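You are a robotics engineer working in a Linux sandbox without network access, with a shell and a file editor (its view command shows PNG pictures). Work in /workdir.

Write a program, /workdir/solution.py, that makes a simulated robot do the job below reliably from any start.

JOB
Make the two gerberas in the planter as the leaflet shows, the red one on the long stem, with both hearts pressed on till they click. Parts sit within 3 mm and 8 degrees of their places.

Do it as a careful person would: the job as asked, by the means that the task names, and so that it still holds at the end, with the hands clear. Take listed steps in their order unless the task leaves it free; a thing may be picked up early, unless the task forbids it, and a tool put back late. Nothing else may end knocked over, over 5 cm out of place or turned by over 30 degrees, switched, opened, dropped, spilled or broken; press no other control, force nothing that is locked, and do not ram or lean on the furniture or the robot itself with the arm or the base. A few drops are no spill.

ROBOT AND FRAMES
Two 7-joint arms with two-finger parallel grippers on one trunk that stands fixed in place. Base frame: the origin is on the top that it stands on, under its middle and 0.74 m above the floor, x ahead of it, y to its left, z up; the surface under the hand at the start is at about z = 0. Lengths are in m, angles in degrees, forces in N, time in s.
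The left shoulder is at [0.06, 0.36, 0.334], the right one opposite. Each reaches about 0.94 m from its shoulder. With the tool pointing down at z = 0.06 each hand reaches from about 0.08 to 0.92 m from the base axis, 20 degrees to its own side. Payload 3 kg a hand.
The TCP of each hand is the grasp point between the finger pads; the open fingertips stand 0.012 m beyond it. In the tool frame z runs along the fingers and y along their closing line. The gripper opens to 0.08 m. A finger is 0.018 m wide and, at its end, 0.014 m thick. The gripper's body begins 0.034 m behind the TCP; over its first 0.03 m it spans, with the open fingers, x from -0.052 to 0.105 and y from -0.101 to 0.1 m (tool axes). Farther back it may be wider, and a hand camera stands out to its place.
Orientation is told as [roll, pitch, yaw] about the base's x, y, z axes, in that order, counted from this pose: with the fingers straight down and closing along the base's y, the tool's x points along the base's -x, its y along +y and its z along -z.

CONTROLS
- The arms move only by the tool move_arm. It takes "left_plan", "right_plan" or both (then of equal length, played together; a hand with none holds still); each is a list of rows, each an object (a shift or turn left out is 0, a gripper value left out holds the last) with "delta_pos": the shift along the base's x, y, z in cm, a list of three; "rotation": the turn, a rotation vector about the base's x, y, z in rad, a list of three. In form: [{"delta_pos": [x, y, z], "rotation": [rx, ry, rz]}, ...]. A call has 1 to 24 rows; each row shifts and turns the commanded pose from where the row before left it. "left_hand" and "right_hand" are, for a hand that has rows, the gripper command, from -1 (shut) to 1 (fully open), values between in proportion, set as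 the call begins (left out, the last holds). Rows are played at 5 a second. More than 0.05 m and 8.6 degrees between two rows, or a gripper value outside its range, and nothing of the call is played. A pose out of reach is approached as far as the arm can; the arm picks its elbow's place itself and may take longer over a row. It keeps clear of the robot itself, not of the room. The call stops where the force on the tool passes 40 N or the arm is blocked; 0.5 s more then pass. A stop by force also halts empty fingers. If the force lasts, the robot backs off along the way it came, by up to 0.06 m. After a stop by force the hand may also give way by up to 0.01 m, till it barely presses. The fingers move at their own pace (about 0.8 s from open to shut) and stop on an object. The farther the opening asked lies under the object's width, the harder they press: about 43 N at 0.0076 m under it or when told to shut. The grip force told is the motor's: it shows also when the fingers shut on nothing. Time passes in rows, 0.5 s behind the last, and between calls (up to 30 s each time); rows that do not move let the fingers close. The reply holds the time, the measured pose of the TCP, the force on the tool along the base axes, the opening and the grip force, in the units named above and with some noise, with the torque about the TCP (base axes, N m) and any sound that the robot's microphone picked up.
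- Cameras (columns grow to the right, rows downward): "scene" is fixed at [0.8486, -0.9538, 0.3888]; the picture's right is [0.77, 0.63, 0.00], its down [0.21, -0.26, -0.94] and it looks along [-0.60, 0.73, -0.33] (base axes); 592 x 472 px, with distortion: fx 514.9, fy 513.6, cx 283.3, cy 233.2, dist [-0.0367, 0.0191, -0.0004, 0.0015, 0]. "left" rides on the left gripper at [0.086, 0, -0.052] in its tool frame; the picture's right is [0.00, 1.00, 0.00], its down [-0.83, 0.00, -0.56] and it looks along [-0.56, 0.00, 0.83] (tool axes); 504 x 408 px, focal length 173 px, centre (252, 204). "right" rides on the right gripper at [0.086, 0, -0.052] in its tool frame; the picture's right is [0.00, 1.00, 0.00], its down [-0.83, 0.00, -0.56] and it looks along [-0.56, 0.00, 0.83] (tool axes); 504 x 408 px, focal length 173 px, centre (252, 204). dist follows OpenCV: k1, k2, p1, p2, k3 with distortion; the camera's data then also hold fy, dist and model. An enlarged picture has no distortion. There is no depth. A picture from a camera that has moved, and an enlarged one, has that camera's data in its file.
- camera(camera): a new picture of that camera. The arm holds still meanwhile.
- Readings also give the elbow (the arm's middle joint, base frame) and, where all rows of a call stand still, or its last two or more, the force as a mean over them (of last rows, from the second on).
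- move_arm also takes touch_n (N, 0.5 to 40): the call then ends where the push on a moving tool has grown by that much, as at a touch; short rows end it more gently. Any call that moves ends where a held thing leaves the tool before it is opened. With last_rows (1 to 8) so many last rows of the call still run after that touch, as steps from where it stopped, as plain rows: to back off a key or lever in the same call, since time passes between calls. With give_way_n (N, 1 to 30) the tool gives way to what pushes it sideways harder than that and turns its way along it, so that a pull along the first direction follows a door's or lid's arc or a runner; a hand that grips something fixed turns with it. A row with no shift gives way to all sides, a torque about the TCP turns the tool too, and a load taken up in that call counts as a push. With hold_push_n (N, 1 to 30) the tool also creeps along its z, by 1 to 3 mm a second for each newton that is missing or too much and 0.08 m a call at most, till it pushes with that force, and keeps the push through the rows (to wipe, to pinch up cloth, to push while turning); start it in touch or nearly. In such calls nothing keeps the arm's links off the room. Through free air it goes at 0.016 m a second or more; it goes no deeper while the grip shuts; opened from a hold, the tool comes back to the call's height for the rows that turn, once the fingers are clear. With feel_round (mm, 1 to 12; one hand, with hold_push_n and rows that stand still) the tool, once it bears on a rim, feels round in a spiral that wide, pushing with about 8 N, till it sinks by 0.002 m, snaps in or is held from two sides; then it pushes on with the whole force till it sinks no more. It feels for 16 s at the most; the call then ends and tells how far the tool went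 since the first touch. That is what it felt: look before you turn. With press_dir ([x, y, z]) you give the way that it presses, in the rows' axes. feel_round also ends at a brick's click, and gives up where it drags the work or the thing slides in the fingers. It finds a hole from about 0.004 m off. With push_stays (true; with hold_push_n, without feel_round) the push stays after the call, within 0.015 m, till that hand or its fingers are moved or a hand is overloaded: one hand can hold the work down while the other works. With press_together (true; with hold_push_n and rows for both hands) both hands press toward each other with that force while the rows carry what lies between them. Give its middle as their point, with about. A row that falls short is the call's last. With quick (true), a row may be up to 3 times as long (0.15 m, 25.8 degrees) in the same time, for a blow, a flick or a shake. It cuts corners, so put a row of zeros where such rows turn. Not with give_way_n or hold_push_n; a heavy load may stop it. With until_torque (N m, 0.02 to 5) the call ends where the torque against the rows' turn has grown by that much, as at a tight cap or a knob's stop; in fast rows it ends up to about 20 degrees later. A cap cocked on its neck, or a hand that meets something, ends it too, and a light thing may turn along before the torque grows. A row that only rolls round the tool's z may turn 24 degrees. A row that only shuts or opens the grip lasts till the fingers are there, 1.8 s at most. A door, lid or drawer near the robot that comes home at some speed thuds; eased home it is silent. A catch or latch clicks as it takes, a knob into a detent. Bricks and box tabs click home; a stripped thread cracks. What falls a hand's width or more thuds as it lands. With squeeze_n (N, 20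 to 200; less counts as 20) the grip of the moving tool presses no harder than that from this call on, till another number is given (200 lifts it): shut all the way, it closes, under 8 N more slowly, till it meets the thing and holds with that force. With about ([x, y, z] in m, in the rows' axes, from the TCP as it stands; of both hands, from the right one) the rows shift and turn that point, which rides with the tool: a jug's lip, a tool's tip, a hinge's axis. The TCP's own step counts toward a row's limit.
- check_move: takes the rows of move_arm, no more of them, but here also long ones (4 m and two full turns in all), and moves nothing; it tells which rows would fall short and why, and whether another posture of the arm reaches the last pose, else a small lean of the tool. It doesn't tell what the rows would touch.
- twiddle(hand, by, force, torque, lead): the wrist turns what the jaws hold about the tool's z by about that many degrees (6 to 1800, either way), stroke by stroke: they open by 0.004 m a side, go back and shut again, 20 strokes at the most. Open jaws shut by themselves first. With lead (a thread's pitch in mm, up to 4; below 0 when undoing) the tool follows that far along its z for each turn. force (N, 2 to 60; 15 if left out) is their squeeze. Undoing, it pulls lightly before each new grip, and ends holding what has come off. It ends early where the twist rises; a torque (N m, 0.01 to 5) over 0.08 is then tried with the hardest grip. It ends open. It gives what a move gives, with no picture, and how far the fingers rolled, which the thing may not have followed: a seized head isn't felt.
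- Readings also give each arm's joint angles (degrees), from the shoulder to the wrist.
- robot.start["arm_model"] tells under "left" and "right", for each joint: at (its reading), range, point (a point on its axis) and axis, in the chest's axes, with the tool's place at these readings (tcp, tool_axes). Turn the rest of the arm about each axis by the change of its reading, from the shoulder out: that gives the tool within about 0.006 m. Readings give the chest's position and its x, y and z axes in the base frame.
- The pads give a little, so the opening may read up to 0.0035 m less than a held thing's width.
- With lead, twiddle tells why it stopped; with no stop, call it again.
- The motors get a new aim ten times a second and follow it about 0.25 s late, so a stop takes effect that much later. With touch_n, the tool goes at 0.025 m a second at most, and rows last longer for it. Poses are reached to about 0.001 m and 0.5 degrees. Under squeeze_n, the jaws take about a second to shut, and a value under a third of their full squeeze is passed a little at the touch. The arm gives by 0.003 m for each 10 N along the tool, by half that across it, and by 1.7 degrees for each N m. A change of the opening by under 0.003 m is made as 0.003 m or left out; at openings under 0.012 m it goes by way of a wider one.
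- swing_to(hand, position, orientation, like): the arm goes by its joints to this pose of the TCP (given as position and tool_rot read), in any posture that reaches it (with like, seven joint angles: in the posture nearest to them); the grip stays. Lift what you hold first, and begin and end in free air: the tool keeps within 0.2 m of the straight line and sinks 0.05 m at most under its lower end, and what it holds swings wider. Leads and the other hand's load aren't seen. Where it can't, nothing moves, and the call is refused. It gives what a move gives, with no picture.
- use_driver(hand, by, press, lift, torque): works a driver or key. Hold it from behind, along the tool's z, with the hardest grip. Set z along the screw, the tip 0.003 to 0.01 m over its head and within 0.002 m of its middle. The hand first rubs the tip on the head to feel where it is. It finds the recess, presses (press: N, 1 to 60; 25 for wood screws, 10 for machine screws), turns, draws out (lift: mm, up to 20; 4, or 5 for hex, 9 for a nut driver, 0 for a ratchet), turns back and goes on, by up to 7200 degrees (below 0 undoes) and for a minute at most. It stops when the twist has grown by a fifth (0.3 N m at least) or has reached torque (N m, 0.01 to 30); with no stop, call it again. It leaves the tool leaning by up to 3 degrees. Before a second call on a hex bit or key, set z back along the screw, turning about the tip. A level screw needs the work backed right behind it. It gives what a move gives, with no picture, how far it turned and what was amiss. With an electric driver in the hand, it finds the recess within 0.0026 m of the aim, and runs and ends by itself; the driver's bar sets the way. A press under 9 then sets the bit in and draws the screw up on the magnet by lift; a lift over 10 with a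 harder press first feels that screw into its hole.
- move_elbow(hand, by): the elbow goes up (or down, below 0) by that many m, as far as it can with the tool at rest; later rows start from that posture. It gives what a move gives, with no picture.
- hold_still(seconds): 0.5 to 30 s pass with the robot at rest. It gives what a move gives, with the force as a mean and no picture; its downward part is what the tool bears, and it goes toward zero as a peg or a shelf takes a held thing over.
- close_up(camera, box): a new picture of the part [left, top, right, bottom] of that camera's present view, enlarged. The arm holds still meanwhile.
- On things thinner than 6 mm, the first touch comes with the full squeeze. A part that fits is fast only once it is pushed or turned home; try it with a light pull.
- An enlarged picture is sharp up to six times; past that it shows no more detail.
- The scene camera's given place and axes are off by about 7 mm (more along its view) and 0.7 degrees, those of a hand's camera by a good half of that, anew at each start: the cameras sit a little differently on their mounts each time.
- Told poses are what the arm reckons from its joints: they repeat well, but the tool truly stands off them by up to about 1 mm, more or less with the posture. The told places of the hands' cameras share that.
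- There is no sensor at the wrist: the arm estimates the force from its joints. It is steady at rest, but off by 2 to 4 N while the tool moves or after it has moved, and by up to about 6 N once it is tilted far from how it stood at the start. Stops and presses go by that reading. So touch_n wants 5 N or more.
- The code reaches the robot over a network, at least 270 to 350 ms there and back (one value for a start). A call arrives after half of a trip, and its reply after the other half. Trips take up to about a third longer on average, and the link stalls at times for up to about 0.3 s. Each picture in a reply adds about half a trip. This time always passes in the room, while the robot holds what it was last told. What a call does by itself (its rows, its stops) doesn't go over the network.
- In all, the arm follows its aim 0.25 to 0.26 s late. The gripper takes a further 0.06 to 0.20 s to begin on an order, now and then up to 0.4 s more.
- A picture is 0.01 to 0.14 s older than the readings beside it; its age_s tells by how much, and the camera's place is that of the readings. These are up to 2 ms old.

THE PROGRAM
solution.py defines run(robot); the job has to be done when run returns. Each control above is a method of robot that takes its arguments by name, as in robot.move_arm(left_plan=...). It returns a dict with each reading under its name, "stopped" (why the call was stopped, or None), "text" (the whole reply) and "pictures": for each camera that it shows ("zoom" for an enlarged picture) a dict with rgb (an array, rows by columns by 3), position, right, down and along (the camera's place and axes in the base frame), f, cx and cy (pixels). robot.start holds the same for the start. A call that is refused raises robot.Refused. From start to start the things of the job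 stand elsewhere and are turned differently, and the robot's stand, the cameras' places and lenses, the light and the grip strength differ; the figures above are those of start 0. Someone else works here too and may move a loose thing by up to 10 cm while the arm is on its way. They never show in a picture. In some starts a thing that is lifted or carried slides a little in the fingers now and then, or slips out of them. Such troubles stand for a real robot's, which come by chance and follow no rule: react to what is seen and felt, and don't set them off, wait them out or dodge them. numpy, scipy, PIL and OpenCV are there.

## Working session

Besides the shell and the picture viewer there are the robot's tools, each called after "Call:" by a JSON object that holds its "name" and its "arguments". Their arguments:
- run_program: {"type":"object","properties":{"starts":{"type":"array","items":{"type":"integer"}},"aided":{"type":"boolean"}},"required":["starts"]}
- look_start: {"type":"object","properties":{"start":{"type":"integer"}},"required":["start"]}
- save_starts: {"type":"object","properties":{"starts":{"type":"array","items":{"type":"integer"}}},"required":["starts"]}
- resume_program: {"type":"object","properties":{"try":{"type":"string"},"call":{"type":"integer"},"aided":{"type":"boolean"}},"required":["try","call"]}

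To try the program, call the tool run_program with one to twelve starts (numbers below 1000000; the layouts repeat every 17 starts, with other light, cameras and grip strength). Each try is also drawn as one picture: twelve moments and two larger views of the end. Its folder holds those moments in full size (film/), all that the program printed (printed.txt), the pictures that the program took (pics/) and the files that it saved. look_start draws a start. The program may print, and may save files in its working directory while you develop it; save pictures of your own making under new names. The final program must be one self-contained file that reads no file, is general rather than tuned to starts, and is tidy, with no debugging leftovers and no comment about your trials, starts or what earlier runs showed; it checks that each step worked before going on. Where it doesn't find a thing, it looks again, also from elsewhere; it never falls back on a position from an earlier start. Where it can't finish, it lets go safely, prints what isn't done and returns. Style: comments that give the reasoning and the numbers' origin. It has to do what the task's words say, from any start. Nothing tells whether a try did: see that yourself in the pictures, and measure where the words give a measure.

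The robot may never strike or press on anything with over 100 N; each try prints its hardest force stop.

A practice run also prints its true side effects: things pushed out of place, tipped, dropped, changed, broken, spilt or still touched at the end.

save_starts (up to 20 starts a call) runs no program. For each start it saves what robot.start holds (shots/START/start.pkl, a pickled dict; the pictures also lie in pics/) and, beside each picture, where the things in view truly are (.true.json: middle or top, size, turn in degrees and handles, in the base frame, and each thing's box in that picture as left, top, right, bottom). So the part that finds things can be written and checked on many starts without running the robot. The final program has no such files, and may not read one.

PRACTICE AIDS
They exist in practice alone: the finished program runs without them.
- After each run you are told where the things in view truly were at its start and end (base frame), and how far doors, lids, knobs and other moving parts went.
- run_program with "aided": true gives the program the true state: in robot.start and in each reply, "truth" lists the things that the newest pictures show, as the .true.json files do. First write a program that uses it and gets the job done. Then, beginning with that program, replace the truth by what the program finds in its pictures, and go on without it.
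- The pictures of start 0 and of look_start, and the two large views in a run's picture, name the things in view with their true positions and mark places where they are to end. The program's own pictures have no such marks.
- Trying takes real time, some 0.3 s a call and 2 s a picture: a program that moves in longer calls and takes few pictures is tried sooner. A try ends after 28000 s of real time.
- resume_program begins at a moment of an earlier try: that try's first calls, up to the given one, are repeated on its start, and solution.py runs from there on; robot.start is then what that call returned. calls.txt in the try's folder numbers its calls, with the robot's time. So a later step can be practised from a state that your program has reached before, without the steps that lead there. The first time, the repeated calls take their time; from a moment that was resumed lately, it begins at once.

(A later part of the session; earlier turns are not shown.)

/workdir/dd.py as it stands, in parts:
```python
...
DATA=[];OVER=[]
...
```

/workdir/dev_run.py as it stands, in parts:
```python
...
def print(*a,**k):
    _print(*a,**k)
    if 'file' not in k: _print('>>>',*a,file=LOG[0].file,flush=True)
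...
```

```bash
cd /workdir; sed -n 1,330p src/f_job.py
```

```text
# ---------------------------------------------------------------- routes

Grasp = namedtuple("Grasp", "worth hand pitch shift direct")

PLACING_PITCHES = (0, 0.25, 0.5)            # a lowered camera would see the held part too flat
FETCHING_PITCHES = PLACING_PITCHES + (-0.18, -0.35, 0.68, 0.85)


def camera_side(axes):
    return unit(level(axes[..., 0]))


def upright_pitch(held):
    """The tool's pitch at which a held part stands upright."""
    return np.arctan2(held.axis[0], -held.axis[2])


def pick_route(part, pitch, shift=0.0):
    """First look, way in and grip; and a second look from where the camera is nearly above the part.

    With a shift along the closing line, the hand keeps off something and one finger sweeps the part in."""
    grip = as_gripped(part.kind, pitch)
    grip.point[1] = shift
    camera = np.linalg.norm(np.cross(CAMERA - grip.point, grip.axis))

    def places(axes):
        away = UP if part.kind in STEMS else -axes[..., 2]
        return [part.point - axes @ grip.point + distance * away for distance in (0.1, 0.06, 0.03, 0)]

    def aside(axes):
        return places(axes)[-1] + 0.04 * UP - (camera - 0.025) * camera_side(axes)

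    # The part may lie close to others without harm, as it only rises from among them.
    load = [(x, y, z, radius - 0.02) for x, y, z, radius in grip.balls() if part.kind not in STEMS]
    opening = min(part.kind.width + 0.014 + 2 * abs(shift), 0.08)
    return Route(tool_axes(YAWS, pitch), places, aside, dict(load=load, skip=[part], opening=opening))


def place_route(held, mouth, depth, skip):
    """First look, way down and seat for a held part whose foot goes in at the mouth; and a second look."""
    camera = CAMERA - held.foot()
    above, beside = camera @ held.axis, np.linalg.norm(np.cross(camera, held.axis))

    def past_the_part(axes, height, least):
        back = ((held.kind.radius + 0.012) * (height + above) - beside * height) / above
        return mouth - axes @ held.foot() + height * UP - max(back, least) * camera_side(axes)

    def places(axes):
        first = past_the_part(axes, 0.04 if held.kind in STEMS else 0.09, 0)
        return [first] + [mouth - axes @ held.foot() + height * UP for height in (0.06, 0.01, -depth)]

    def aside(axes):
        return past_the_part(axes, 0.03, beside - 0.025)

    scene = dict(load=held.balls(), skip=skip, opening=held.kind.width + 0.012)
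    return Route(tool_axes(YAWS, upright_pitch(held)), places, aside, scene)


def ease(room, hand, route):
    """The gap with which a hand can follow a route; beyond 2 cm it makes no difference."""
    return min(max([way.gap for way in postures(room, hand, route)], default=-1), 0.02)


# ---------------------------------------------------------------- the two arms at the table

class Bench:
    """Getting about, and knowing where things are."""

    def __init__(self, robot):
        readings = {key: value for key, value in robot.start.items() if key.startswith(("left_", "right_"))}
        left, right = self.hands = [Hand(robot, name, readings) for name in ("left", "right")]
        left.other, right.other = right, left
        self.room = Room()
        self.flowers = ([], [])     # the parts fitted, from the stem up: yellow flower, red flower
        self.sockets = None
        self.table = None           # an outline within which there surely is table
        self.resting = set()

    def loose(self, kind=None):
        fitted = self.flowers[0] + self.flowers[1]
        return [part for part in self.room.parts if part not in fitted and kind in (None, part.kind)]

    def wanted(self, kind):
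        """How many parts of a kind must be lying about."""
        used = self.flowers[0] + self.flowers[1] + [hand.held for hand in self.hands if hand.held]
        return sum(step.count(kind) for step in STEPS) - sum(part.kind is kind for part in used)

    def follow(self, hand, goals):
        """Swing to the first of some postures to which there is a free way."""
        for goal in goals:
            way = joint_path(self.room, hand, goal, load=hand.load())
            if way is not None:
                self.resting.discard(hand)
                for station in way:
                    hand.swing(station)
                return True
        return False

    def withdraw(self, hand):
        """Leave the other arm room to turn."""
        if hand not in self.resting and in_its_sweep(hand, hand.q):
            q = high_stations(hand.arm, [hand.q[6]])
            q = q[~in_its_sweep(hand, q) & (gaps(self.room, hand, q, load=hand.load(), other_q=hand.other.q) > AMPLE)]
            self.follow(hand, q[np.argsort(np.linalg.norm(q - hand.q, axis=1))][:3])

    def rest(self, hand, keep_clear):
        """Have an arm wait where it leaves the other one these postures."""
        best = max([gap for _, gap in rest_postures(self.room, hand, keep_clear)[:1]], default=0)
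        if hand not in self.resting or arms_apart(hand, hand.q, keep_clear).min() < min(best, 0.045) - 0.005:
            self.withdraw(hand.other)
            if self.follow(hand, [q for q, _ in rest_postures(self.room, hand, keep_clear)[:4]]):
                self.resting.add(hand)
        return hand in self.resting

    def travel(self, hand, q):
        """Bring a hand to the first of some postures, with the other arm out of the way of them all."""
        for _ in range(2):
            if self.rest(hand.other, q) and self.follow(hand, q[:1]):
                return
            self.rest(hand, hand.other.q[None])
        raise Trouble(f"no free way for the {hand.name} arm")

    def approach(self, hand, route):
        """Go to a route's first place in the best posture. Returns the tool's axes."""
        for _ in range(6):
            way = next(iter(postures(self.room, hand, route)), None)
            if way is None:
                break
            try:
                self.travel(hand, way.q)
                if hand.can_go(*route.places(way.axes)[1:]):
                    return way.axes
            except Slipped:
                raise
            except Trouble as trouble:
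                print(trouble)
            hand.shun(*hand.arm.frames(way.q[-1])[6])
        raise Trouble(f"the {hand.name} hand has no room there")

    # ------------------------------------------------------------ looking round

    def survey(self):
        """Find the leaflet, which tells where the wall is; then all the rest; then set the cameras up."""
        views = {hand: [hand.seen_through(hand.lens)] for hand in self.hands}
        pairs = []
        for spin, lift in ((0, 0.1), (1.0, 0.08), (-2.0, -0.08)):
            for hand in self.hands:
                if spin:
                    hand.go(hand.tcp, turn(2, spin) @ hand.axes, wary=True)
                    views[hand].append(hand.look())
                hand.go(hand.tcp + lift * (UP + 0.5 * unit(level(hand.arm.shoulder - hand.tcp))))
                views[hand].append(hand.look())
                pairs.append(views[hand][-2:])
            self.room.leaflet = find_leaflet(pairs)
            if self.room.leaflet:
                break
        else:
            raise Trouble("the leaflet was not found")
        # Until the things are found, keep above the tallest of them.
        self.room.floor = LONG_STEM.height + 0.02
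        overviews = self.take_stock()
        self.room.floor = 0.0
        middle, back, half = self.room.leaflet
        self.table = cv2.convexHull(np.float32([place[:2] for place in (
            [part.point for part in self.room.parts] + [hand.arm.shoulder for hand in self.hands]
            + [middle + side * half * np.cross(UP, back) for side in (-1, 1)])]))
        for hand in self.hands:
            try:
                self.calibrate(hand)
            except Trouble as trouble:
                print(trouble)
                return self.take_stock()
            for view in views[hand] + [view for seer, view in overviews if seer is hand]:
                view.eye, view.axes = hand.seated(view.eye, view.axes)
        # The same pictures now place everything to about 2 mm.
        self.room.leaflet = find_leaflet(pairs + [(views[hand][-1], view) for hand, view in overviews]) or self.room.leaflet
        self.sockets = self.room.planter = self.room.block = None
        self.read([view for _, view in overviews])

    def take_stock(self):
        """Look down from high above, from more and more places until nothing is missing."""
        places, overviews = GRID[::10, ::10].reshape(-1, 3), []
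        places = places[work_area(self.room, places) & (places[:, 0] > 0) & (abs(places[:, 1]) < 0.65)]
        for inward in (0.7, 0.1, 1.3):
            for hand in self.hands:
                self.withdraw(hand)
            free = [hand for hand in self.hands if not hand.held]
            for hand in free:
                goals = [held_high(-np.sign(hand.arm.shoulder[1]) * (inward + more)) for more in (0, 0.2, -0.2, 0.5, -0.5)]
                if self.follow(hand, [q for q in goals if gaps(self.room, hand, q, other_q=hand.other.q) > AMPLE]):
                    self.resting.add(hand)
            overviews += [(hand, hand.look_closely(places)) for hand in free if hand in self.resting]
            if overviews and self.read([view for _, view in overviews]):
                break
        if self.sockets is None:
            raise Trouble("the planter was not found")
        return overviews

    def read(self, views):
        """Take the places of all things from some views. Tells whether all were found."""
        room, charts = self.room, [Chart(view, self.room) for view in views]
        if not self.find_planter(charts):
            return False
        room.parts = self.flowers[0] + self.flowers[1]
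        for chart in charts:
            chart.cover_box(room.planter, PLANTER)
            for part in room.parts:
                chart.cover_part(part)
        block = find_box(charts, "wood", 0.02, BLOCK[:2], room.block)
        if block:
            room.block = (block[0] + BLOCK[2] * UP, block[1])
            room.parts += find_stems(charts, room.block, [kind for kind in STEMS if self.wanted(kind)])
            for chart in charts:
                chart.cover_box(room.block, BLOCK)
        # Large rings come before small ones, for which a half hidden one could be taken.
        kinds = [kind for step in STEPS for kind in step]
        for kind in dict.fromkeys(kinds[2:]):
            for chart in charts:
                for part in self.loose():
                    chart.cover_part(part)
            room.parts += find_discs(charts, kind, self.wanted(kind))
        return bool(block) and all(len(self.loose(kind)) == self.wanted(kind) for kind in kinds)

    def find_planter(self, charts):
        """Place the sockets and the flowers in them: by the felt, or by the large rings once these hide it."""
        heads = [(flower[2], find_discs(charts, flower[2].kind, 1, flower[2].foot()[2]))
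                 for flower in self.flowers if len(flower) > 2]
        if heads:
            shifts = [level(found[0].point - ring.point) for ring, found in heads if found]
            if not shifts:
                return False
            sockets = [self.sockets[0] + shifts[0], self.sockets[1] + shifts[-1]]
        else:
            box = find_box(charts, "green", PLANTER[2], FELT, self.room.planter)
            if box is None:
                return False
            # The planter is the same from both sides; seen from the robot, the red flower is to be on the left.
            to_red = np.cross(UP, box[0]) if self.sockets is None else self.sockets[1] - self.sockets[0]
            half = SOCKET_PITCH / 2 * heading(box[1]) * np.sign(heading(box[1]) @ to_red)
            sockets = [box[0] + side * half + PLANTER[2] * UP for side in (-1, 1)]
        # What has been measured from close by is better than this, unless the planter has moved.
        if self.sockets is None or apart(np.array(sockets), self.sockets).max() > 0.008:
            for socket, flower in zip(sockets, self.flowers):
                for part in flower:
                    part.point = level(socket) + part.point[2] * UP
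            x, y, _ = sockets[1] - sockets[0]
            self.sockets, self.room.planter = sockets, (np.mean(sockets, axis=0), np.arctan2(y, x))
        return True

    def calibrate(self, hand):
        """Find how the camera sits on the hand (off by some 4 mm and 0.4 degrees), from views of a hub.

        Turning the wrist shows the shift; views from several places with the same turn show the tilt."""
        def stations(ring, lift):
            return lambda axes: [ring.point + axes @ np.array(offset) + lift * UP for offset in (
                (0, 0, -0.23), (0.05, 0.06, -0.15), (0, 0, -0.07), (-0.07, 0, -0.07), (-0.04, -0.06, -0.15))]

        # Any hub will do that faces up: on the table, or else on a flower.
        rings = [part for part in self.room.parts if part.kind not in STEMS + (HEART,)
                 and not any(part in flower[:-1] for flower in self.flowers)]
        options = [(way.worth - 0.15 * lift - 0.05 * (ring not in self.loose()), way, ring, lift)
                   for ring in rings for lift in (0, 0.05, 0.11)
                   for way in postures(self.room, hand, Route(tool_axes(YAWS), stations(ring, lift), None, dict(opening=0.08)))[:1]]
        if not options:
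            raise Trouble(f"no ring for setting up the {hand.name} camera")
        _, way, ring, lift = max(options, key=lambda option: option[0])
        hand.shun(*hand.arm.frames(way.q[-1])[6])
        rolls = np.tile(way.q[0], (24, 1))
        rolls[:, 6] = np.linspace(hand.arm.low[6] + 0.1, hand.arm.high[6] - 0.1, 24)
        rolls = rolls[gaps(self.room, hand, rolls, opening=0.08) > 0.02]
        rolls = [rolls[np.argmax(np.cos(rolls[:, 6] - way.q[0, 6] - by))] for by in (2.1, -2.1) if len(rolls)]
        sightings = []
        for k, q in enumerate(rolls + list(way.q)):
            if k <= len(rolls):
                self.travel(hand, np.vstack([q, way.q]))
            else:
                hand.go(hand.arm.frames(q)[6][0])
            view = hand.look_at(ring.point, 0.04)
            ray, match = HUB_OUTLINE.sight(view, ring.point, UP, 0.025)
            if match < 0.4:
                raise Lost(f"the {ring.kind.name} is not where it was")
            sightings.append((view.eye, view.axes, ray @ view.axes))

        def misses(x):
            seat = Rotation.from_rotvec(x[3:6]).as_matrix()
            return np.ravel([np.cross(axes @ seat @ ray, x[6:] - eye - axes @ x[:3]) for eye, axes, ray in sightings])

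        # The scales are the doubts: of a sighting, of the seat as the robot's data give it, of the arm's height.
        fit = least_squares(lambda x: np.r_[misses(x) / 0.0002, x[:3] / 0.003, x[3:6] / 0.005, (x[8] - ring.point[2]) / 0.0005],
                            np.r_[np.zeros(6), ring.point], x_scale=0.001)
        if abs(misses(fit.x)).max() > 0.0007:
            raise Lost(f"the views for setting up the {hand.name} camera disagree")
        hand.mount, hand.calibrated, hand.shunned = fit.x[:6], True, []

    def measure(self, hand, route, axes, outline, point, name):
        """Where a thing is, from the route's first look and, if there is room, from the second."""
        aside = route.aside(axes)
        q, free = hand.arm.track(hand.q, np.linspace(hand.tcp, aside, 4) - hand.tcp)
        clear = free.min() > PLAY and gaps(self.room, hand, q, other_q=hand.other.q, low=True, **route.scene).min() > 0.008
        eyes, rays, height = [], [], point[2]
        for reach in (0.015, 0.004):
            view = hand.look_at(point, reach + 0.025)
            ray, match = outline.sight(view, point, UP, reach)
            if match < 0.35:
                raise Lost(f"the {name} is not where it was")
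            eyes, rays = eyes + [view.eye], rays + [ray]
            point, miss = meeting_point(eyes, rays, height, 0.0007)
            if len(rays) == 2 or not clear or not hand.can_go(aside):
                break
            hand.go(aside, wary=True)
        if miss > 0.0008:
            raise Lost(f"two views of the {name} disagree")
        return point


# ---------------------------------------------------------------- the job

class Job(Bench):
    """Taking the parts and fitting them."""

    def __init__(self, robot):
        super().__init__(robot)
        self.holes = {}             # where each stem stood in the block
        self.undone = []

    def destination(self, kind, flower, room):
        """Where a part's foot goes in, how deep, and what it is meant to touch there."""
        if kind in STEMS:
```

```bash
cd /workdir; sed -n 330,640p src/f_job.py
```

```text
        if kind in STEMS:
            return self.sockets[flower], SOCKET_DEPTH, [room.planter]
        tip = self.sockets[flower] + (STEMS[flower].height - SOCKET_DEPTH) * UP
        rings = [step[flower] for step in STEPS].index(kind) - 1
        own = [part for part in room.parts if apart(part.point, tip) < 0.01]
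        if self.flowers[flower]:
            tip = self.flowers[flower][0].point
        return tip, PIN - rings * SEPAL.height, own

    def in_bloom(self):
        """The room as it will be with both flowers standing."""
        room = Room()
        room.leaflet, room.planter, room.block = self.room.leaflet, self.room.planter, self.room.block
        room.parts = [part for part in self.loose() if part.kind not in STEMS]
        for socket, stem in zip(self.sockets, STEMS):
            tip = socket + (stem.height - SOCKET_DEPTH) * UP
            room.parts += [Part(stem, tip), Part(LARGE_RED, tip - 0.019 * UP), Part(SMALL_RED, tip - 0.008 * UP)]
        return room

    def choose(self, room, part, flower=None):
        """The best grasp: one with which the part goes straight to its flower, else one to fetch it to a better place."""
        direct, fetch, placing = [], [], []
        for shift in (0, 0.021, -0.021):
            for pitch in FETCHING_PITCHES:
                for hand in self.hands:
                    # An upright tool grips best, and a hand that is at work already saves a change of arms.
                    cost = 0.008 * abs(pitch) + 0.15 * abs(shift) + 0.0005 * (hand in self.resting)
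                    taking = ease(room, hand, pick_route(part, pitch, shift))
                    fetch.append(Grasp(taking - cost, hand, pitch, shift, False))
                    if flower is not None and pitch in PLACING_PITCHES and not shift:
                        fitting = ease(room, hand, place_route(as_gripped(part.kind, pitch), *self.destination(part.kind, flower, room)))
                        direct.append(Grasp(min(taking, fitting) - cost, hand, pitch, shift, True))
                        placing.append(fitting - cost)
                if max(grasp.worth for grasp in direct or fetch) > 0.018 - 0.008 * abs(pitch):
                    break
            if part.kind in STEMS or max(grasp.worth for grasp in fetch) > 0.012:
                break
        best, fetch = (max(grasps, key=lambda grasp: grasp.worth) for grasps in (direct or fetch, fetch))
        return best if part.kind in STEMS or best.worth > min(fetch.worth, max(placing, default=1)) - 0.005 else fetch

    def pick(self, part, grasp):
        hand, kind, route = grasp.hand, part.kind, pick_route(part, grasp.pitch, grasp.shift)
        if not hand.calibrated:
            self.calibrate(hand)
        hand.grip(route.scene["opening"])
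        axes = self.approach(hand, route)
        part.point = self.measure(hand, route, axes, outline_of(kind), part.point, kind.name)
        first, _, near, grip = route.places(axes)
        try:
            hand.go(near, axes, wary=True)
            hand.go(grip, wary=True)
            hand.settle(grip)
            expected = Part(kind, (part.point - hand.tcp) @ hand.axes, UP @ hand.axes)
            seen = hand.sighted(expected, expected.axis)
            if np.linalg.norm(seen.point - expected.point) > 0.003:
                raise Trouble(f"the {kind.name} has moved")
            # Seen this flat, an outline's small errors count for more; they drop out of the part's later shifts.
            hand.bias = expected.point - seen.point
            hand.grip(0)
            if not hand.holds(kind):
                raise Trouble(f"the fingers missed the {kind.name}")
            expected.point[1] = 0
            held = hand.sighted(expected, expected.axis)
        except Trouble as trouble:
            hand.shun(grip, axes)
            hand.grip(route.scene["opening"])
            hand.go(hand.tcp + first - grip)
            raise Lost(str(trouble)) from None
        hand.held, hand.askew = Part(kind, held.point + hand.bias, held.axis), False
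        self.room.parts.remove(part)
        hand.go(first)
        if kind in STEMS:
            self.holes[kind] = level(part.point) + BLOCK[2] * UP
            hand.remeasure()

    def lower(self, hand, mouth, depth):
        """Thread the held part and bring it to bear on its seat."""
        kind, foot = hand.held.kind, hand.held.foot()
        # The chamfers catch it from 1.9 mm off; where it lands on the rim, a step to each side is tried.
        for along, beside in ((0, 0), (0.002, 0), (-0.002, 0), (0, 0.002), (0, -0.002)):
            hand.settle(mouth + 0.003 * UP + along * camera_side(hand.axes) + beside * hand.axes[:, 1], foot)
            # Heights are known to about 2 mm, and the arm gives by 2 mm under a few newtons.
            bears = hand.push(-(0.007 + depth) * UP, 7) or hand.push(-0.003 * UP, 7)
            short = hand.carried().foot()[2] - mouth[2] + depth
            if short < depth - 0.004:
                break
            hand.rise(0.005)
        # A heart bears 3 mm above its seat until it is pressed.
        if bears and short < (0.004 if kind is HEART else 0.003):
            return
        hand.shun(hand.tcp, hand.axes)
        hand.rise(depth - short + 0.03)
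        if not bears:
            raise Lost(f"there was nothing under the {kind.name}")
        hand.askew = True
        raise Trouble(f"the {kind.name} stopped {1000 * short:.0f} mm short of its seat")

    def press_home(self, hand, mouth):
        """Press the held heart down, in steps of some 7 N, until it clicks. That takes under 20 N."""
        start = hand.force[2]
        while not hand.clicked() and hand.force[2] - start < 26 and hand.strain[2] > -0.02:
            if hand.push(level(mouth - hand.carried().foot()) - 0.004 * UP, 15) and not hand.strain.any():
                break
        hand.rise(0.0005)

    def thread(self, hand, flower, route):
        """Carry the held part to its flower and put it on its seat."""
        kind, fitted = hand.held.kind, self.flowers[flower]
        mouth, depth, _ = self.destination(kind, flower, self.room)
        axes = self.approach(hand, route)
        if kind in STEMS:
            mouth = self.sockets[flower] = self.measure(hand, route, axes, SOCKET_OUTLINE, mouth, "socket")
        else:
            mouth = fitted[0].point = self.measure(hand, route, axes, pin_outline(len(fitted) - 1), mouth, "stem's tip")
        hand.go(mouth + 0.03 * UP - axes @ hand.held.foot(), axes)
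        hand.remeasure()
        if abs(upright_pitch(hand.held) - np.arcsin(axes[2, 0])) > np.radians(2):
            raise Trouble(f"the {kind.name} has swung in the fingers")
        self.lower(hand, mouth, depth)
        if kind is HEART:
            self.press_home(hand, mouth)
        # The stem has 1 degree of play in its socket and stays as it is left, so it is set upright again.
        hand.go(hand.tcp + level(mouth - hand.carried().foot()))

    def sits(self, hand, part, flower):
        """Whether the camera shows a part as the topmost of its flower, rather than the one below it."""
        fitted = self.flowers[flower]
        tip, view = (fitted + [part])[0].point, hand.look_at(part.point, 0.035)
        outline, point = (HEART_OUTLINE, part.point) if part.kind is HEART else (pin_outline(len(fitted)), tip)
        without = pin_outline(len(fitted) - 1).sight(view, tip, UP, 0.005)[1] if fitted else 0
        return outline.sight(view, point, UP, 0.005)[1] > max(without, 0.3)

    def place(self, hand, flower, route):
        """Fit the held part, and see that it sits. One that slips out over its flower may well drop on to its seat."""
        kind, pitch, opening = hand.held.kind, upright_pitch(hand.held), route.scene["opening"]
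        hand.sounds, slipped = "", False
        try:
            self.thread(hand, flower, route)
        except Slipped as slip:
            if apart(hand.tcp, self.sockets[flower]) > 0.1:
                raise
            print(slip)
            slipped = True
        hand.let_go(opening)
        hand.rise(0.09)
        mouth, depth, skip = self.destination(kind, flower, self.room)
        part = Part(kind, mouth + (kind.height - depth) * UP)
        if slipped:
            self.approach(hand, place_route(as_gripped(kind, pitch), mouth, depth, skip))
        if not self.sits(hand, part, flower):
            raise Slipped(f"the {kind.name} is not on its seat")
        self.flowers[flower].append(part)
        self.room.parts.append(part)
        if kind is HEART and not hand.clicked():
            self.undone.append(f"no click was heard from the {COLOURS[flower]} flower's heart")
            self.press_again(hand, part, mouth, as_gripped(kind, pitch))
            if hand.clicked():
                self.undone.pop()

    def press_again(self, hand, heart, mouth, held):
        """Grip a heart that lies on its stem, from straight above, and press it home."""
        grip = heart.point + 0.003 * UP - hand.axes @ held.point
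        hand.go(grip + 0.04 * UP)
        try:
            hand.go(grip, wary=True)
            hand.grip(0)
            if hand.holds(HEART):
                hand.held = held
                self.press_home(hand, mouth)
        finally:
            hand.let_go(HEART.width + 0.012)
            hand.rise(0.09)

    def free_spot(self, hand, flower):
        """A bare place on the table that this hand reaches, and from which its part can go straight to its flower."""
        room, kind = self.in_bloom(), hand.held.kind
        room.parts += self.loose(SHORT_STEM) + self.loose(LONG_STEM)
        grid = GRID[::17, ::17].reshape(-1, 3)
        grid = grid[[cv2.pointPolygonTest(self.table, (x, y), True) > 0.02 for x, y, _ in grid]]
        free = np.minimum.reduce([room.distance(grid + 0.01 * UP)] + [to_plinth(grid, h.arm.shoulder) for h in self.hands])
        target = self.destination(kind, flower, room)
        placer = max(self.hands, key=lambda h: ease(room, h, place_route(as_gripped(kind, 0), *target)) + 0.002 * (h is hand))
        # Room of more than 8 cm is no better; then the nearer place wins.
        worth = np.minimum(free - kind.radius, 0.08) - 0.05 * (apart(grid, hand.tcp) + apart(grid, target[0]))
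        best, spot = SCANT, None
        for i in np.argsort(-worth):
            if best < 0.02 and free[i] > kind.radius + 0.015:
                gap = ease(room, placer, pick_route(Part(kind, grid[i] + kind.height * UP), 0))
                if gap > best:
                    gap = min(gap, ease(self.room, hand, place_route(hand.held, grid[i], 0, [])))
                if gap > best:
                    best, spot = gap, grid[i]
        if spot is None:
            raise Trouble(f"no place to lay the {kind.name} down")
        return spot

    def lay_down(self, hand, flower):
        """Put a stem back in its hole in the block, and another part on a free spot of the table."""
        kind = hand.held.kind
        spot = self.holes[kind] if kind in STEMS else self.free_spot(hand, flower)
        route = place_route(hand.held, spot, spot[2], [self.room.block] if kind in STEMS else [])
        axes = self.approach(hand, route)
        hand.go(route.places(axes)[-2], axes, wary=True)
        hand.push(-(spot[2] + 0.013) * UP, 6)
        hand.go(hand.tcp)
        self.room.parts.append(Part(kind, level(hand.carried().point) + kind.height * UP))
        hand.let_go(route.scene["opening"])
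        hand.go(hand.tcp + 0.09 * (UP if kind in STEMS else -axes[:, 2]))

    def clear_the_way(self):
        """Move one of the parts that the standing flowers would make hard to get at. Tells whether there was one."""
        for part in self.loose():
            if part.kind not in STEMS:
                later = self.choose(self.in_bloom(), part).worth
                if later < 0.008:
                    grasp = self.choose(self.room, part)
                    if grasp.worth > max(later + 0.004, -0.01):
                        self.pick(part, grasp)
                        self.lay_down(grasp.hand, int(part.kind.colour == "red"))
                        return True
        return False

    def advance(self, kind, flower):
        """One try at the next part of a flower: it ends fitted, or laid where it is easier to take."""
        hand = next((hand for hand in self.hands if hand.held), None)
        if hand is None:
            if not self.flowers[0] and self.clear_the_way():
                return
            if not self.loose(kind):
                raise Lost(f"the {kind.name} was not found")
            grasp, part = max(((self.choose(self.room, part, flower), part) for part in self.loose(kind)),
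                              key=lambda option: option[0].worth + 0.1 * option[0].direct)
            self.pick(part, grasp)
            hand = grasp.hand
            if not grasp.direct:
                return self.lay_down(hand, flower)
        route = place_route(hand.held, *self.destination(kind, flower, self.room))
        fit_to_place = kind in STEMS or (not hand.askew and upright_pitch(hand.held) > -0.1)
        if hand.held.kind is kind and fit_to_place and ease(self.room, hand, route) > 0:
            self.place(hand, flower, route)
        else:
            self.lay_down(hand, flower)

    def fit(self, kind, flower):
        before, lost = len(self.flowers[flower]), False
        for _ in range(12):
            try:
                if lost:
                    self.take_stock()
                lost = False
                self.advance(kind, flower)
            except Trouble as trouble:
                print(trouble)
                lost = lost or isinstance(trouble, Lost)
            if len(self.flowers[flower]) > before:
                for hand in self.hands:
                    hand.shunned = []
                return
        raise Trouble(f"the {kind.name} could not be fitted")

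    def work(self):
        self.survey()
        for step in STEPS:
            for flower, kind in enumerate(step):
                self.fit(kind, flower)

    def leave(self):
        """Put down what is still held, and raise both arms clear of the work."""
        for hand in sorted(self.hands, key=lambda hand: not hand.held):
            try:
                if hand.held:
                    hand.shunned = []
                    self.lay_down(hand, 0)
            except Trouble as trouble:
                print(trouble)
            try:
                if hand.held:
                    # With no better place, it is let go straight below, where it first touches.
                    hand.push(-hand.carried().foot()[2] * UP, 6)
                    hand.go(hand.tcp)
                    hand.let_go(0.05)
                    hand.rise(0.06)
                if self.room.leaflet:
                    self.rest(hand, hand.other.q[None])
            except Trouble as trouble:
                print(trouble)

    def report(self):
        missing = [f"the {COLOURS[flower]} flower lacks its " + ", ".join(step[flower].name for step in STEPS[len(parts):])
                   for flower, parts in enumerate(self.flowers) if len(parts) < len(STEPS)]
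        print("Not done: " + "; ".join(missing + self.undone) if missing + self.undone else "Both gerberas are made.")


def run(robot):
    job = Job(robot)
    try:
        job.work()
    except Trouble as trouble:
        print(trouble)
    finally:
        job.leave()
        job.report()
```

```bash
cd /workdir; cat dd.py dev_drop.py dev_log.py dev_run.py dev_truth.py ed.py build.py; ls runs
```

```text
from lib import *
import glob,sys,time
K={k.name:k for s in STEPS for k in s}
def unpack(v): return View(dict(rgb=cv2.imdecode(v['jpg'],1),f=v['f'],cx=v['middle'][0]+.5,cy=v['middle'][1]+.5),v['eye'],v['axes'])
DATA=[];OVER=[]
for f in sorted(glob.glob('runs/*/drop.pkl')):
    d,o=pickle.load(open(f,'rb'))
    for x in o: x['data']=d; x['run']=f
    DATA+=[dict(x,run=f) for x in d if len(x['views'])==3]; OVER+=o
def mkroom(s):
    r=Room(); r.leaflet,r.planter,r.block=s['leaflet'],s['planter'],s['block']; r.parts=[Part(K[k],p,a) for k,p,a in s['parts']]; return r
def grid(ims,name,c=6,w=336,h=272):
    ims=[cv2.resize(i,(w,h),interpolation=cv2.INTER_AREA) for i in ims]
    while len(ims)%c: ims.append(ims[0]*0)
    cv2.imwrite(name,np.vstack([np.hstack(ims[i:i+c]) for i in range(0,len(ims),c)])[...,::-1])
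if __name__=='__main__':
    ims=[]
    for i in range(int(sys.argv[1]),min(int(sys.argv[2]),len(DATA))):
        for v in DATA[i]['views'][:2]:
            im=unpack(v).rgb.copy(); cv2.putText(im,'%d t%d'%(i,DATA[i]['truth']['tilt']),(5,30),0,1,(0,0,255),2); ims.append(im)
    grid(ims,'g1.png')

def note(*a): print(*a,file=LOG[0].file,flush=True)
LOG=[]
def run(robot):
    L=Logged(robot); LOG.append(L); job=Job(L); job.survey(); room=job.room; data=[]; over=[]
    rng=np.random.default_rng(int(abs(room.planter[0][0])*1e6))
    pack=lambda v:dict(jpg=cv2.imencode('.png',v.rgb)[1],eye=v.eye,axes=v.axes,f=v.f,middle=v.middle)
    def state(): return dict(leaflet=room.leaflet,planter=room.planter,block=room.block,parts=[(p.kind.name,p.point,p.axis) for p in room.parts])
    def stations(p,lift):
        return lambda axes:[p+axes@(np.array(o)-CAMERA)+lift*UP for o in((-.02,0,-.17),(.1,.08,-.16),(.1,-.08,-.16))]
    def overview():
        views=[]; places=GRID[::10,::10].reshape(-1,3); places=places[work_area(room,places)&(places[:,0]>0)&(abs(places[:,1])<.65)]; T={}
        for hand in job.hands: job.withdraw(hand)
        for hand in job.hands:
            goals=[held_high(-np.sign(hand.arm.shoulder[1])*(.7+more)) for more in(0,.2,-.2,.5,-.5)]
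            if job.follow(hand,[q for q in goals if gaps(room,hand,q,other_q=hand.other.q)>AMPLE]): job.resting.add(hand)
        for hand in job.hands:
            views.append(pack(hand.look_closely(places)))
        over.append(dict(views=views,state=state(),n=len(data)))
    todo=[p for p in job.loose() if p.kind not in STEMS]; stems=[p for p in job.loose() if p.kind in STEMS]; rng.shuffle(todo)
    todo+=stems
    for n in range(20):
        if not todo: break
        part=todo.pop(0); kind=part.kind; hand=None
        try:
            g=job.choose(room,part)
            if g.worth<0.006 or g.shift: continue
            hand=g.hand; hand.shunned=[]; route=pick_route(part,g.pitch)
            hand.grip(route.scene['opening']); axes=job.approach(hand,route)
            for t in L.camera(camera=hand.name)['truth']:
                if NAMES.get(t['name']) is kind and apart(np.array(t['centre']),part.point)<.01: part.point[:2]=t['centre'][:2]
            first,_,near,grip=route.places(axes)
            hand.go(grip,axes); hand.grip(0); room.parts.remove(part)
            if not hand.holds(kind): print('missed',kind.name); hand.grip(.06); hand.go(first); continue
            hand.held=as_gripped(kind,g.pitch); hand.go(first); hand.check_held()
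            for _ in range(30):
                mode=rng.choice(['table','planter','block','part'],p=[.3,.35,.15,.2] if kind not in STEMS else [.6,.25,.1,.05])
                if mode=='table': at=level(room.planter[0])+rng.uniform(-.25,.25,3)*[1,1,0]
                elif mode=='planter': at=level(room.planter[0])+turn(2,room.planter[1])@(rng.uniform(-1,1,3)*[.12,.06,0])
                elif mode=='block': at=level(room.block[0])+turn(2,room.block[1])@(rng.uniform(-1,1,3)*[.09,.05,0])
                else: at=level(rng.choice(job.loose()).point)+rng.uniform(-.03,.03,3)*[1,1,0]
                if cv2.pointPolygonTest(job.table,tuple(at[:2]),True)<.05: continue
                z=rng.uniform(.1,.26)+(kind.height-.05)*(kind in STEMS); pitch=g.pitch+rng.uniform(-.1,.3); v=.03*heading(rng.uniform(0,7))
                r=Route(tool_axes(YAWS,pitch),lambda a:[at+z*UP-2*v,at+z*UP+2*v],None,dict(load=hand.load()))
                if ease(room,hand,r)>.015: break
            job.approach(hand,r); hand.call('move_arm',**hand.rows(4*v,step=rng.choice([.02,.03,.04])),**{hand.name+'_hand':.5}); hand.held=None
            robot.hold_still(seconds=1.5)
            tt=[t for t in L.camera(camera=hand.name)['truth']+L.camera(camera='scene')['truth'] if NAMES.get(t['name']) is kind and not any(apart(np.array(t['centre']),p.point)<.008 for p in job.loose(kind))]
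            if not tt: print(n,kind.name,mode,'gone'); continue
            t=min(tt,key=lambda t:apart(np.array(t['centre']),at)); c=np.array(t['centre'])
            print(n,kind.name,mode,'z%.2f'%z,'went %.3f'%apart(c,at),c,'tilt',t['tilt'],t['foot_top_z'])
            d=dict(kind=kind.name,truth=t,at=at,z=z,mode=mode,state=state(),views=[]); data.append(d)
            aim=level(c)+rng.normal(0,.006,3)*[1,1,0]+.02*UP; d['aim']=aim
            options=[(ease(room,h,Route(tool_axes(YAWS),stations(aim,l),None,dict(opening=.05)))-.05*l+.003*(h is hand),h,l) for h in job.hands for l in ((0,.08) if rng.random()<.7 else (.08,))]
            _,h,l=max(options,key=lambda o:o[0]); r=Route(tool_axes(YAWS),stations(aim,l),None,dict(opening=.05)); axes=job.approach(h,r)
            for k,pl in enumerate(r.places(axes)):
                if k: h.go(pl)
                d['views'].append(pack(h.look_at(aim,.11 if kind in STEMS else .07)))
            d['all']=L.truth
            new=Part(kind,c+kind.height/2*UP)
            if t['tilt']<3 and t['foot_top_z'][0]<.002 and kind not in STEMS: room.parts.append(new); todo.insert(max(len(todo)-2,0),new)
        except Trouble as e:
            print(n,kind.name,'trouble',str(e)[:70])
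            if hand: hand.held=None; hand.grip(.06); hand.go(level(hand.tcp)+max(hand.tcp[2],.25)*UP)
        if n==7: overview()
        pickle.dump((data,over),open('drop.pkl','wb'))
    overview(); pickle.dump((data,over),open('drop.pkl','wb'))

# ---- development only: a log of the calls
import pickle,time
class Logged:
    def __init__(self,robot):
        self.robot=robot; self.start=robot.start; self.Refused=robot.Refused; self.n=0; self.pics=0; self.truth=robot.start.get('truth'); self.file=open('log.txt','w'); self.t0=time.time()
    def __getattr__(self,name):
        def call(**k):
            import sys
            who=[]; f=sys._getframe(2)
            while f and len(who)<3:
                if f.f_code.co_name not in('call','run','<lambda>','<module>','_run_code','_run_module_code','run_path','_run_module_as_main'): who.append(f.f_code.co_name)
                f=f.f_back
            try: r=getattr(self.robot,name)(**k)
            except self.Refused as e:
                print('REFUSED',name,e,k.get('hand'),np.round(k.get('position',0),3),np.round(k.get('like',0)),file=self.file,flush=True); raise
            self.n+=1
            if r.get('truth') is not None and r.get('pictures'): self.truth=r['truth']
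            n=k.get('hand') or k.get('camera') or ('left' if 'left_plan' in k else 'right')
            line=f"{self.n} {time.time()-self.t0:.0f}s {name} {n} {'<'.join(who)}"
            if name in('camera','close_up'): self.pics+=1; line+=f' #{self.pics}'
            if n+'_position' in r:
                line+=f" t={r['clock']} {r[n+'_position']} {r[n+'_tool_rot']} F{r[n+'_wrist_force']} w={r[n+'_width']} q={np.round(r[n+'_joint angles']).astype(int).tolist()}".replace(', ',',')
                if 'like' in k: line+=' dq=%.1f'%abs(np.array(k['like'])-r[n+'_joint angles']).max()
            extra={a:b for a,b in r.items() if a not in self.start and 'mean' not in a and a not in('truth','pictures','taken','every row is in reach') and 'allow a turn' not in a and 'times' not in a}
            print(line,r.get('stopped') or '',extra or '',file=self.file,flush=True)
            return r
        return call

import sys
def note(*a): print(*a,file=LOG[0].file,flush=True)
LOG=[]
_print=print
def print(*a,**k):
    _print(*a,**k)
    if 'file' not in k: _print('>>>',*a,file=LOG[0].file,flush=True)
_sight=Outline.sight
def sight(self,view,point,axis,reach):
    ray,m=_sight(self,view,point,axis,reach); d=point-view.eye; off=ray*(d@axis/(ray@axis))-d; who=sys._getframe(1).f_code.co_name
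    LOG[0].cases.append(dict(pic=LOG[0].pics,eye=view.eye,axes=view.axes,f=view.f,middle=view.middle,point=point,axis=axis,reach=reach,who=who,match=m,outline=(self.arcs,self.sides,self.rough,self.leaning)))
    note('   sight %.2f'%m,(off*1000).round(1),who); return ray,m
Outline.sight=sight
def odd():
    for t in LOG[0].truth or []:
        if t['name'] in NAMES and t['tilt']>3: note('>>> odd',t['name'],t['centre'],'yaw',t['yaw'],'tilt',t['tilt'],t['foot_top_z'])
_read=Bench.read
def read(self,views):
    r=_read(self,views); note('READ',r,[(p.kind.name[:9],*p.point[:2].round(3).tolist()) for p in self.loose()],np.round(self.room.planter[0],3) if self.room.planter else None); odd(); return r
Bench.read=read
_pick=Job.pick
def pick(self,part,g): note('PICK',part.kind.name,part.point.round(3),g.hand.name,'worth %.3f'%g.worth,g[2:]); return _pick(self,part,g)
Job.pick=pick
_rem=Hand.remeasure
def remeasure(self):
    p,a=self.held.point.copy(),self.held.axis.copy(); _rem(self)
    note('SLIDE',((self.held.point-p)*1000).round(1),np.degrees(self.held.axis-a).round(1))
Hand.remeasure=remeasure
_lower=Job.lower
def lower(self,hand,mouth,depth):
    n=LOG[0].n; _lower(self,hand,mouth,depth); note('SHORT',hand.held.kind.name,round(1000*(hand.carried().foot()[2]-mouth[2]+depth),1),'calls',LOG[0].n-n,'off',(1000*(hand.carried().foot()-mouth)[:2]).round(1))
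Job.lower=lower
_run=run
def run(robot):
    LOG.append(Logged(robot)); LOG[0].cases=[]
    try: _run(LOG[0])
    finally: pickle.dump(LOG[0].cases,open('cases.pkl','wb'))

# ---- development only: the room from the true state
NAMES={'short green stem':SHORT_STEM,'long green stem':LONG_STEM,'green sepal ring':SEPAL,'large yellow petal ring':LARGE_YELLOW,'large red petal ring':LARGE_RED,'small yellow petal ring':SMALL_YELLOW,'small red petal ring':SMALL_RED,'brown flower heart':HEART}
def room_from_truth(job,T,first=True):
    room=job.room
    for t in T:
        c=np.array(t['centre']); yaw=np.radians(t['yaw'])
        if t['name']=='leaflet':
            back=heading(yaw+np.pi/2); back*=np.sign(back@c)
            room.leaflet=(level(c)-back*0.0965,back,0.215)
        elif t['name']=='stick planter':
            if room.planter is None or apart(room.planter[0],c)>0.004:
                room.planter=(level(c)+UP*.052,yaw)
                s=[room.planter[0]+k*0.0595*heading(yaw) for k in(-1,1)]
                job.sockets=sorted(s,key=lambda p:p[1])
        elif t['name']=='stem block': room.block=(level(c)+UP*.03,yaw)
        elif t['name'] in NAMES:
            k=NAMES[t['name']]; p=level(c)+UP*k.height
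            if t['foot_top_z'][0]>0.01 or t['tilt']>10: continue
            old=[o for o in job.loose(k) if apart(o.point,p)<0.12]
            if old and (not first or min(apart(o.point,p) for o in old)<.01): min(old,key=lambda o:apart(o.point,p)).point=p
            elif not any(h.held and h.held.kind is k and apart(h.tcp,p)<0.02 for h in job.hands): room.parts.append(Part(k,p))
    if first:
        m,b,_=room.leaflet; pts=[p.point for p in room.parts]+[m+k*.21*np.cross(UP,b) for k in(-1,1)]+[h.arm.shoulder for h in job.hands]
        job.table=cv2.convexHull(np.array(pts,np.float32)[:,:2].copy())
def sub(f,a,b,n=1):
    s=open(f).read(); assert s.count(a)>=1,(f,a); assert n==0 or s.count(a)==1,(f,a,'many'); open(f,'w').write(s.replace(a,b))
def between(f,a,b,new):
    s=open(f).read(); i=s.index(a); j=s.index(b,i) if b else len(s); open(f,'w').write(s[:i]+new+s[j:])
A='src/a_kin.py'; B='src/b_plan.py'; C='src/c_fit.py'; H='src/d_hand.py'; F='src/e_find.py'; J='src/f_job.py'
import sys,glob
extra=sys.argv[1:]
src=''.join(open(f).read() for f in sorted(glob.glob('/workdir/src/*.py')))
open('/workdir/solution.py','w').write(src+''.join(open(f).read() for f in extra))
002_start11
003_start11
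004_start11
005_start5
006_start13
007_start10
008_start5
009_start5
010_start5
011_start0
011_start18
012_start34
012_start35
012_start36
012_start37
012_start38
012_start39
012_start40
012_start41
012_start42
013_start43
013_start44
013_start45
013_start46
013_start47
013_start48
013_start49
013_start50
014_start51
015_start51
016_start51
017_start51
018_start51
018_start52
019_start52
020_start53
020_start54
020_start56
020_start57
020_start64
020_start67
021_start51
022_start67
023_start6
024_start3
024_start9
025_start101
025_start103
025_start107
025_start108
026_start103
026_start107
026_start108
```

```bash
cd /workdir; cat lib.py q1.py lg.py mm.py; cat mock.py | head -60; python3 build.py; python3 dd.py 0 12; python3 - <<'E'
from dd import *
for i,d in enumerate(DATA): print(i,d['run'][5:16],d['kind'],d['mode'],{k:v for k,v in d['truth'].items() if k in('centre','tilt','yaw','foot_top_z')})
print(DATA[0]['truth'])
E
```

```text
import glob,pickle
exec(''.join(open(f).read() for f in sorted(glob.glob('/workdir/src/*.py'))))
from mock import *
import sys
for s in (map(int,sys.argv[1:]) if len(sys.argv)>1 else range(17)):
    t0=time.time(); m=Mock(s); job=Job(m); T=truth(s); room_from_truth(job,T); out=[]
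    for p in job.loose():
        f=int(p.kind.colour=='red' or p.kind is LONG_STEM)
        g=job.choose(job.room,p,f); g2=job.choose(job.in_bloom(),p) if p.kind not in STEMS else g
        if min(g.worth,g2.worth)<0.012 or not g.direct: out.append('%s now %.3f %s p%.2f s%.3f %s later %.3f p%.2f'%(p.kind.name,g.worth,g.hand.name,g.pitch,g.shift,'direct' if g.direct else 'FETCH',g2.worth,g2.pitch))
    print(s,'%.0fs'%(time.time()-t0),*out,sep='\n    ')
# lg.py RUN [first last] : compact log
import sys,re
L=open(sys.argv[1]+'/log.txt').read().split('\n'); a,b=(int(sys.argv[2]),int(sys.argv[3])) if len(sys.argv)>3 else (None,None); n=0
for l in L:
    m=re.match(r'(\d+) \d+s (.*)',l)
    if m: n=int(m[1]); l=f'{n} {m[2]}'
    l=re.sub(r'; the commanded pose.*','',l).replace('move_arm ','').replace('the force on the tool changed by as much as was asked','touch')
    if a is None:
        if l.startswith(('PICK','>>>','SLIDE','SHORT','REFUSED')) or 'heard' in l: print(n,l[:150] if 'heard' not in l else 'heard '+l.split('heard')[1][:30])
    elif a<=n<=b and not ('check_move' in l and 'short' not in l) and 'look_closely' not in l:
        if len(sys.argv)<5: l=re.sub(r' q=\[.*?\]','',l)
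        print(l[:420 if l.startswith('READ') else 200])
# mm.py RUN k1 k2 ... : the program's k-th pictures (the # numbers of log.txt)
import sys,cv2,glob,numpy as np
run=sys.argv[1]; ims=[]; F=sorted([f for f in glob.glob(f'{run}/pics/*.png') if '/000_' not in f],key=lambda f:int(f.split('/')[-1].split('_')[0]))
for n in sys.argv[2:]:
    im=cv2.resize(cv2.imread(F[int(n)-1]),(504,408)); cv2.putText(im,n,(4,18),0,.6,(255,0,0),2); ims.append(im)
c=min(len(ims),4)
while len(ims)%c: ims.append(ims[0]*0)
cv2.imwrite('m1.png',np.vstack([np.hstack(ims[i:i+c]) for i in range(0,len(ims),c)]))
import pickle,time,sys,copy
for f in 'src/a_kin.py src/b_plan.py src/c_fit.py src/d_hand.py src/e_find.py src/f_job.py dev_truth.py'.split(): exec(compile(open(f).read(),f,'exec'))
from truth import truth
class Mock:
    class Refused(Exception): pass
    def __init__(s,n):
        s.start=pickle.load(open(f'shots/{n}/start.pkl','rb')); s.A={k:Arm(k,s.start) for k in('left','right')}
        s.q={k:np.radians(s.start[k+'_joint angles'])*s.A[k].sign for k in s.A}; s.w={k:.08 for k in s.A}; s.n=0; s.swings=0
    def reply(s):
        s.n+=1; r={'stopped':None,'text':''}
        for k,a in s.A.items():
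            p,R=a.frames(s.q[k])[6]; r[k+'_position']=p.tolist(); r[k+'_tool_rot']=Rotation.from_matrix(R@TOOL_DOWN).as_euler('xyz',degrees=True).tolist()
            r[k+'_joint angles']=np.degrees(s.q[k]*a.sign).tolist(); r[k+'_width']=s.w[k]
        return r
    def swing_to(s,hand,position,orientation,like): s.swings+=1; s.q[hand]=np.radians(like)*s.A[hand].sign; return s.reply()
    def check_move(s,**k): return {'stopped':None}
    def move_arm(s,touch_n=None,**k):
        for n,a in s.A.items():
            if n+'_hand' in k: s.w[n]=(k[n+'_hand']+1)*.04
            if n+'_plan' in k:
                p,R=a.frames(s.q[n])[6]
                for row in k[n+'_plan']:
                    p=p+np.array(row.get('delta_pos',[0,0,0]))/100; R=Rotation.from_rotvec(row.get('rotation',[0,0,0])).as_matrix()@R
                if k[n+'_plan']!=[{}]:
                    s.q[n]=track(a,s.q[n],p,R)
        return s.reply()
def jac(arm,q):
    F=arm.frames(q); p=F[6][0]; J=np.zeros((6,7))
    for k,(o,r) in enumerate(F):
        ax=r[:,1] if k%2 else r[:,2]
        if k==6: o=p
        J[:3,k]=np.cross(ax,p-o); J[3:,k]=ax
    return J
def track(arm,q,p1,a1,W=np.ones(7)):
    p0,a0=arm.frames(q)[6]; rv=Rotation.from_matrix(a1@a0.T).as_rotvec(); n=int(np.linalg.norm(p1-p0)/.01+np.linalg.norm(rv)/.05)+2
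    for t in np.r_[np.linspace(0,1,n)[1:],1,1]:
        p,a=arm.frames(q)[6]; e=np.r_[p0+t*(p1-p0)-p,Rotation.from_matrix(Rotation.from_rotvec(t*rv).as_matrix()@a0@a.T).as_rotvec()]
        q=q+W*(np.linalg.pinv(jac(arm,q)*W)@e)
    return q
rows=[]
0 024_start3/ small yellow ring part {'centre': [0.332, -0.224, 0.006], 'yaw': 143.0, 'tilt': 180, 'foot_top_z': [0.0, 0.011]}
1 024_start3/ heart part {'centre': [0.31, -0.097, 0.007], 'yaw': 77.0, 'tilt': 0, 'foot_top_z': [0.0, 0.015]}
2 024_start3/ small red ring planter {'centre': [0.211, -0.161, 0.056], 'yaw': 136.0, 'tilt': 2, 'foot_top_z': [0.049, 0.063]}
3 024_start3/ sepal ring block {'centre': [0.446, 0.027, 0.009], 'yaw': 106.0, 'tilt': 155, 'foot_top_z': [-0.011, 0.029]}
4 024_start3/ large red ring block {'centre': [0.335, -0.115, 0.013], 'yaw': 66.0, 'tilt': 13, 'foot_top_z': [-0.002, 0.028]}
5 024_start3/ short stem planter {'centre': [0.209, -0.117, 0.057], 'yaw': -113.0, 'tilt': 86, 'foot_top_z': [0.042, 0.071]}
6 024_start9/ heart part {'centre': [0.399, -0.322, 0.009], 'yaw': 87.0, 'tilt': 8, 'foot_top_z': [-0.001, 0.019]}
7 024_start9/ large red ring part {'centre': [0.365, -0.137, 0.04], 'yaw': 178.0, 'tilt': 165, 'foot_top_z': [0.019, 0.062]}
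8 024_start9/ small yellow ring table {'centre': [0.502, -0.336, 0.006], 'yaw': 141.0, 'tilt': 3, 'foot_top_z': [-0.002, 0.014]}
9 024_start9/ heart planter {'centre': [0.37, -0.232, 0.007], 'yaw': 117.0, 'tilt': 0, 'foot_top_z': [0.0, 0.015]}
10 024_start9/ sepal ring block {'centre': [0.417, -0.056, 0.006], 'yaw': -41.0, 'tilt': 180, 'foot_top_z': [0.0, 0.011]}
11 024_start9/ large yellow ring table {'centre': [0.49, -0.106, 0.009], 'yaw': 68.0, 'tilt': 7, 'foot_top_z': [-0.003, 0.022]}
12 024_start9/ heart block {'centre': [0.361, -0.305, 0.007], 'yaw': 41.0, 'tilt': 180, 'foot_top_z': [0.0, 0.015]}
13 024_start9/ short stem table {'centre': [0.446, -0.054, 0.007], 'yaw': -150.0, 'tilt': 88, 'foot_top_z': [-0.006, 0.021]}
14 024_start9/ long stem block {'centre': [0.404, -0.188, 0.032], 'yaw': -99.0, 'tilt': 69, 'foot_top_z': [-0.006, 0.07]}
{'name': 'small yellow petal ring', 'centre': [0.332, -0.224, 0.006], 'size': [0.065, 0.061, 0.011], 'yaw': 143.0, 'tilt': 180, 'foot_top_z': [0.0, 0.011]}
```

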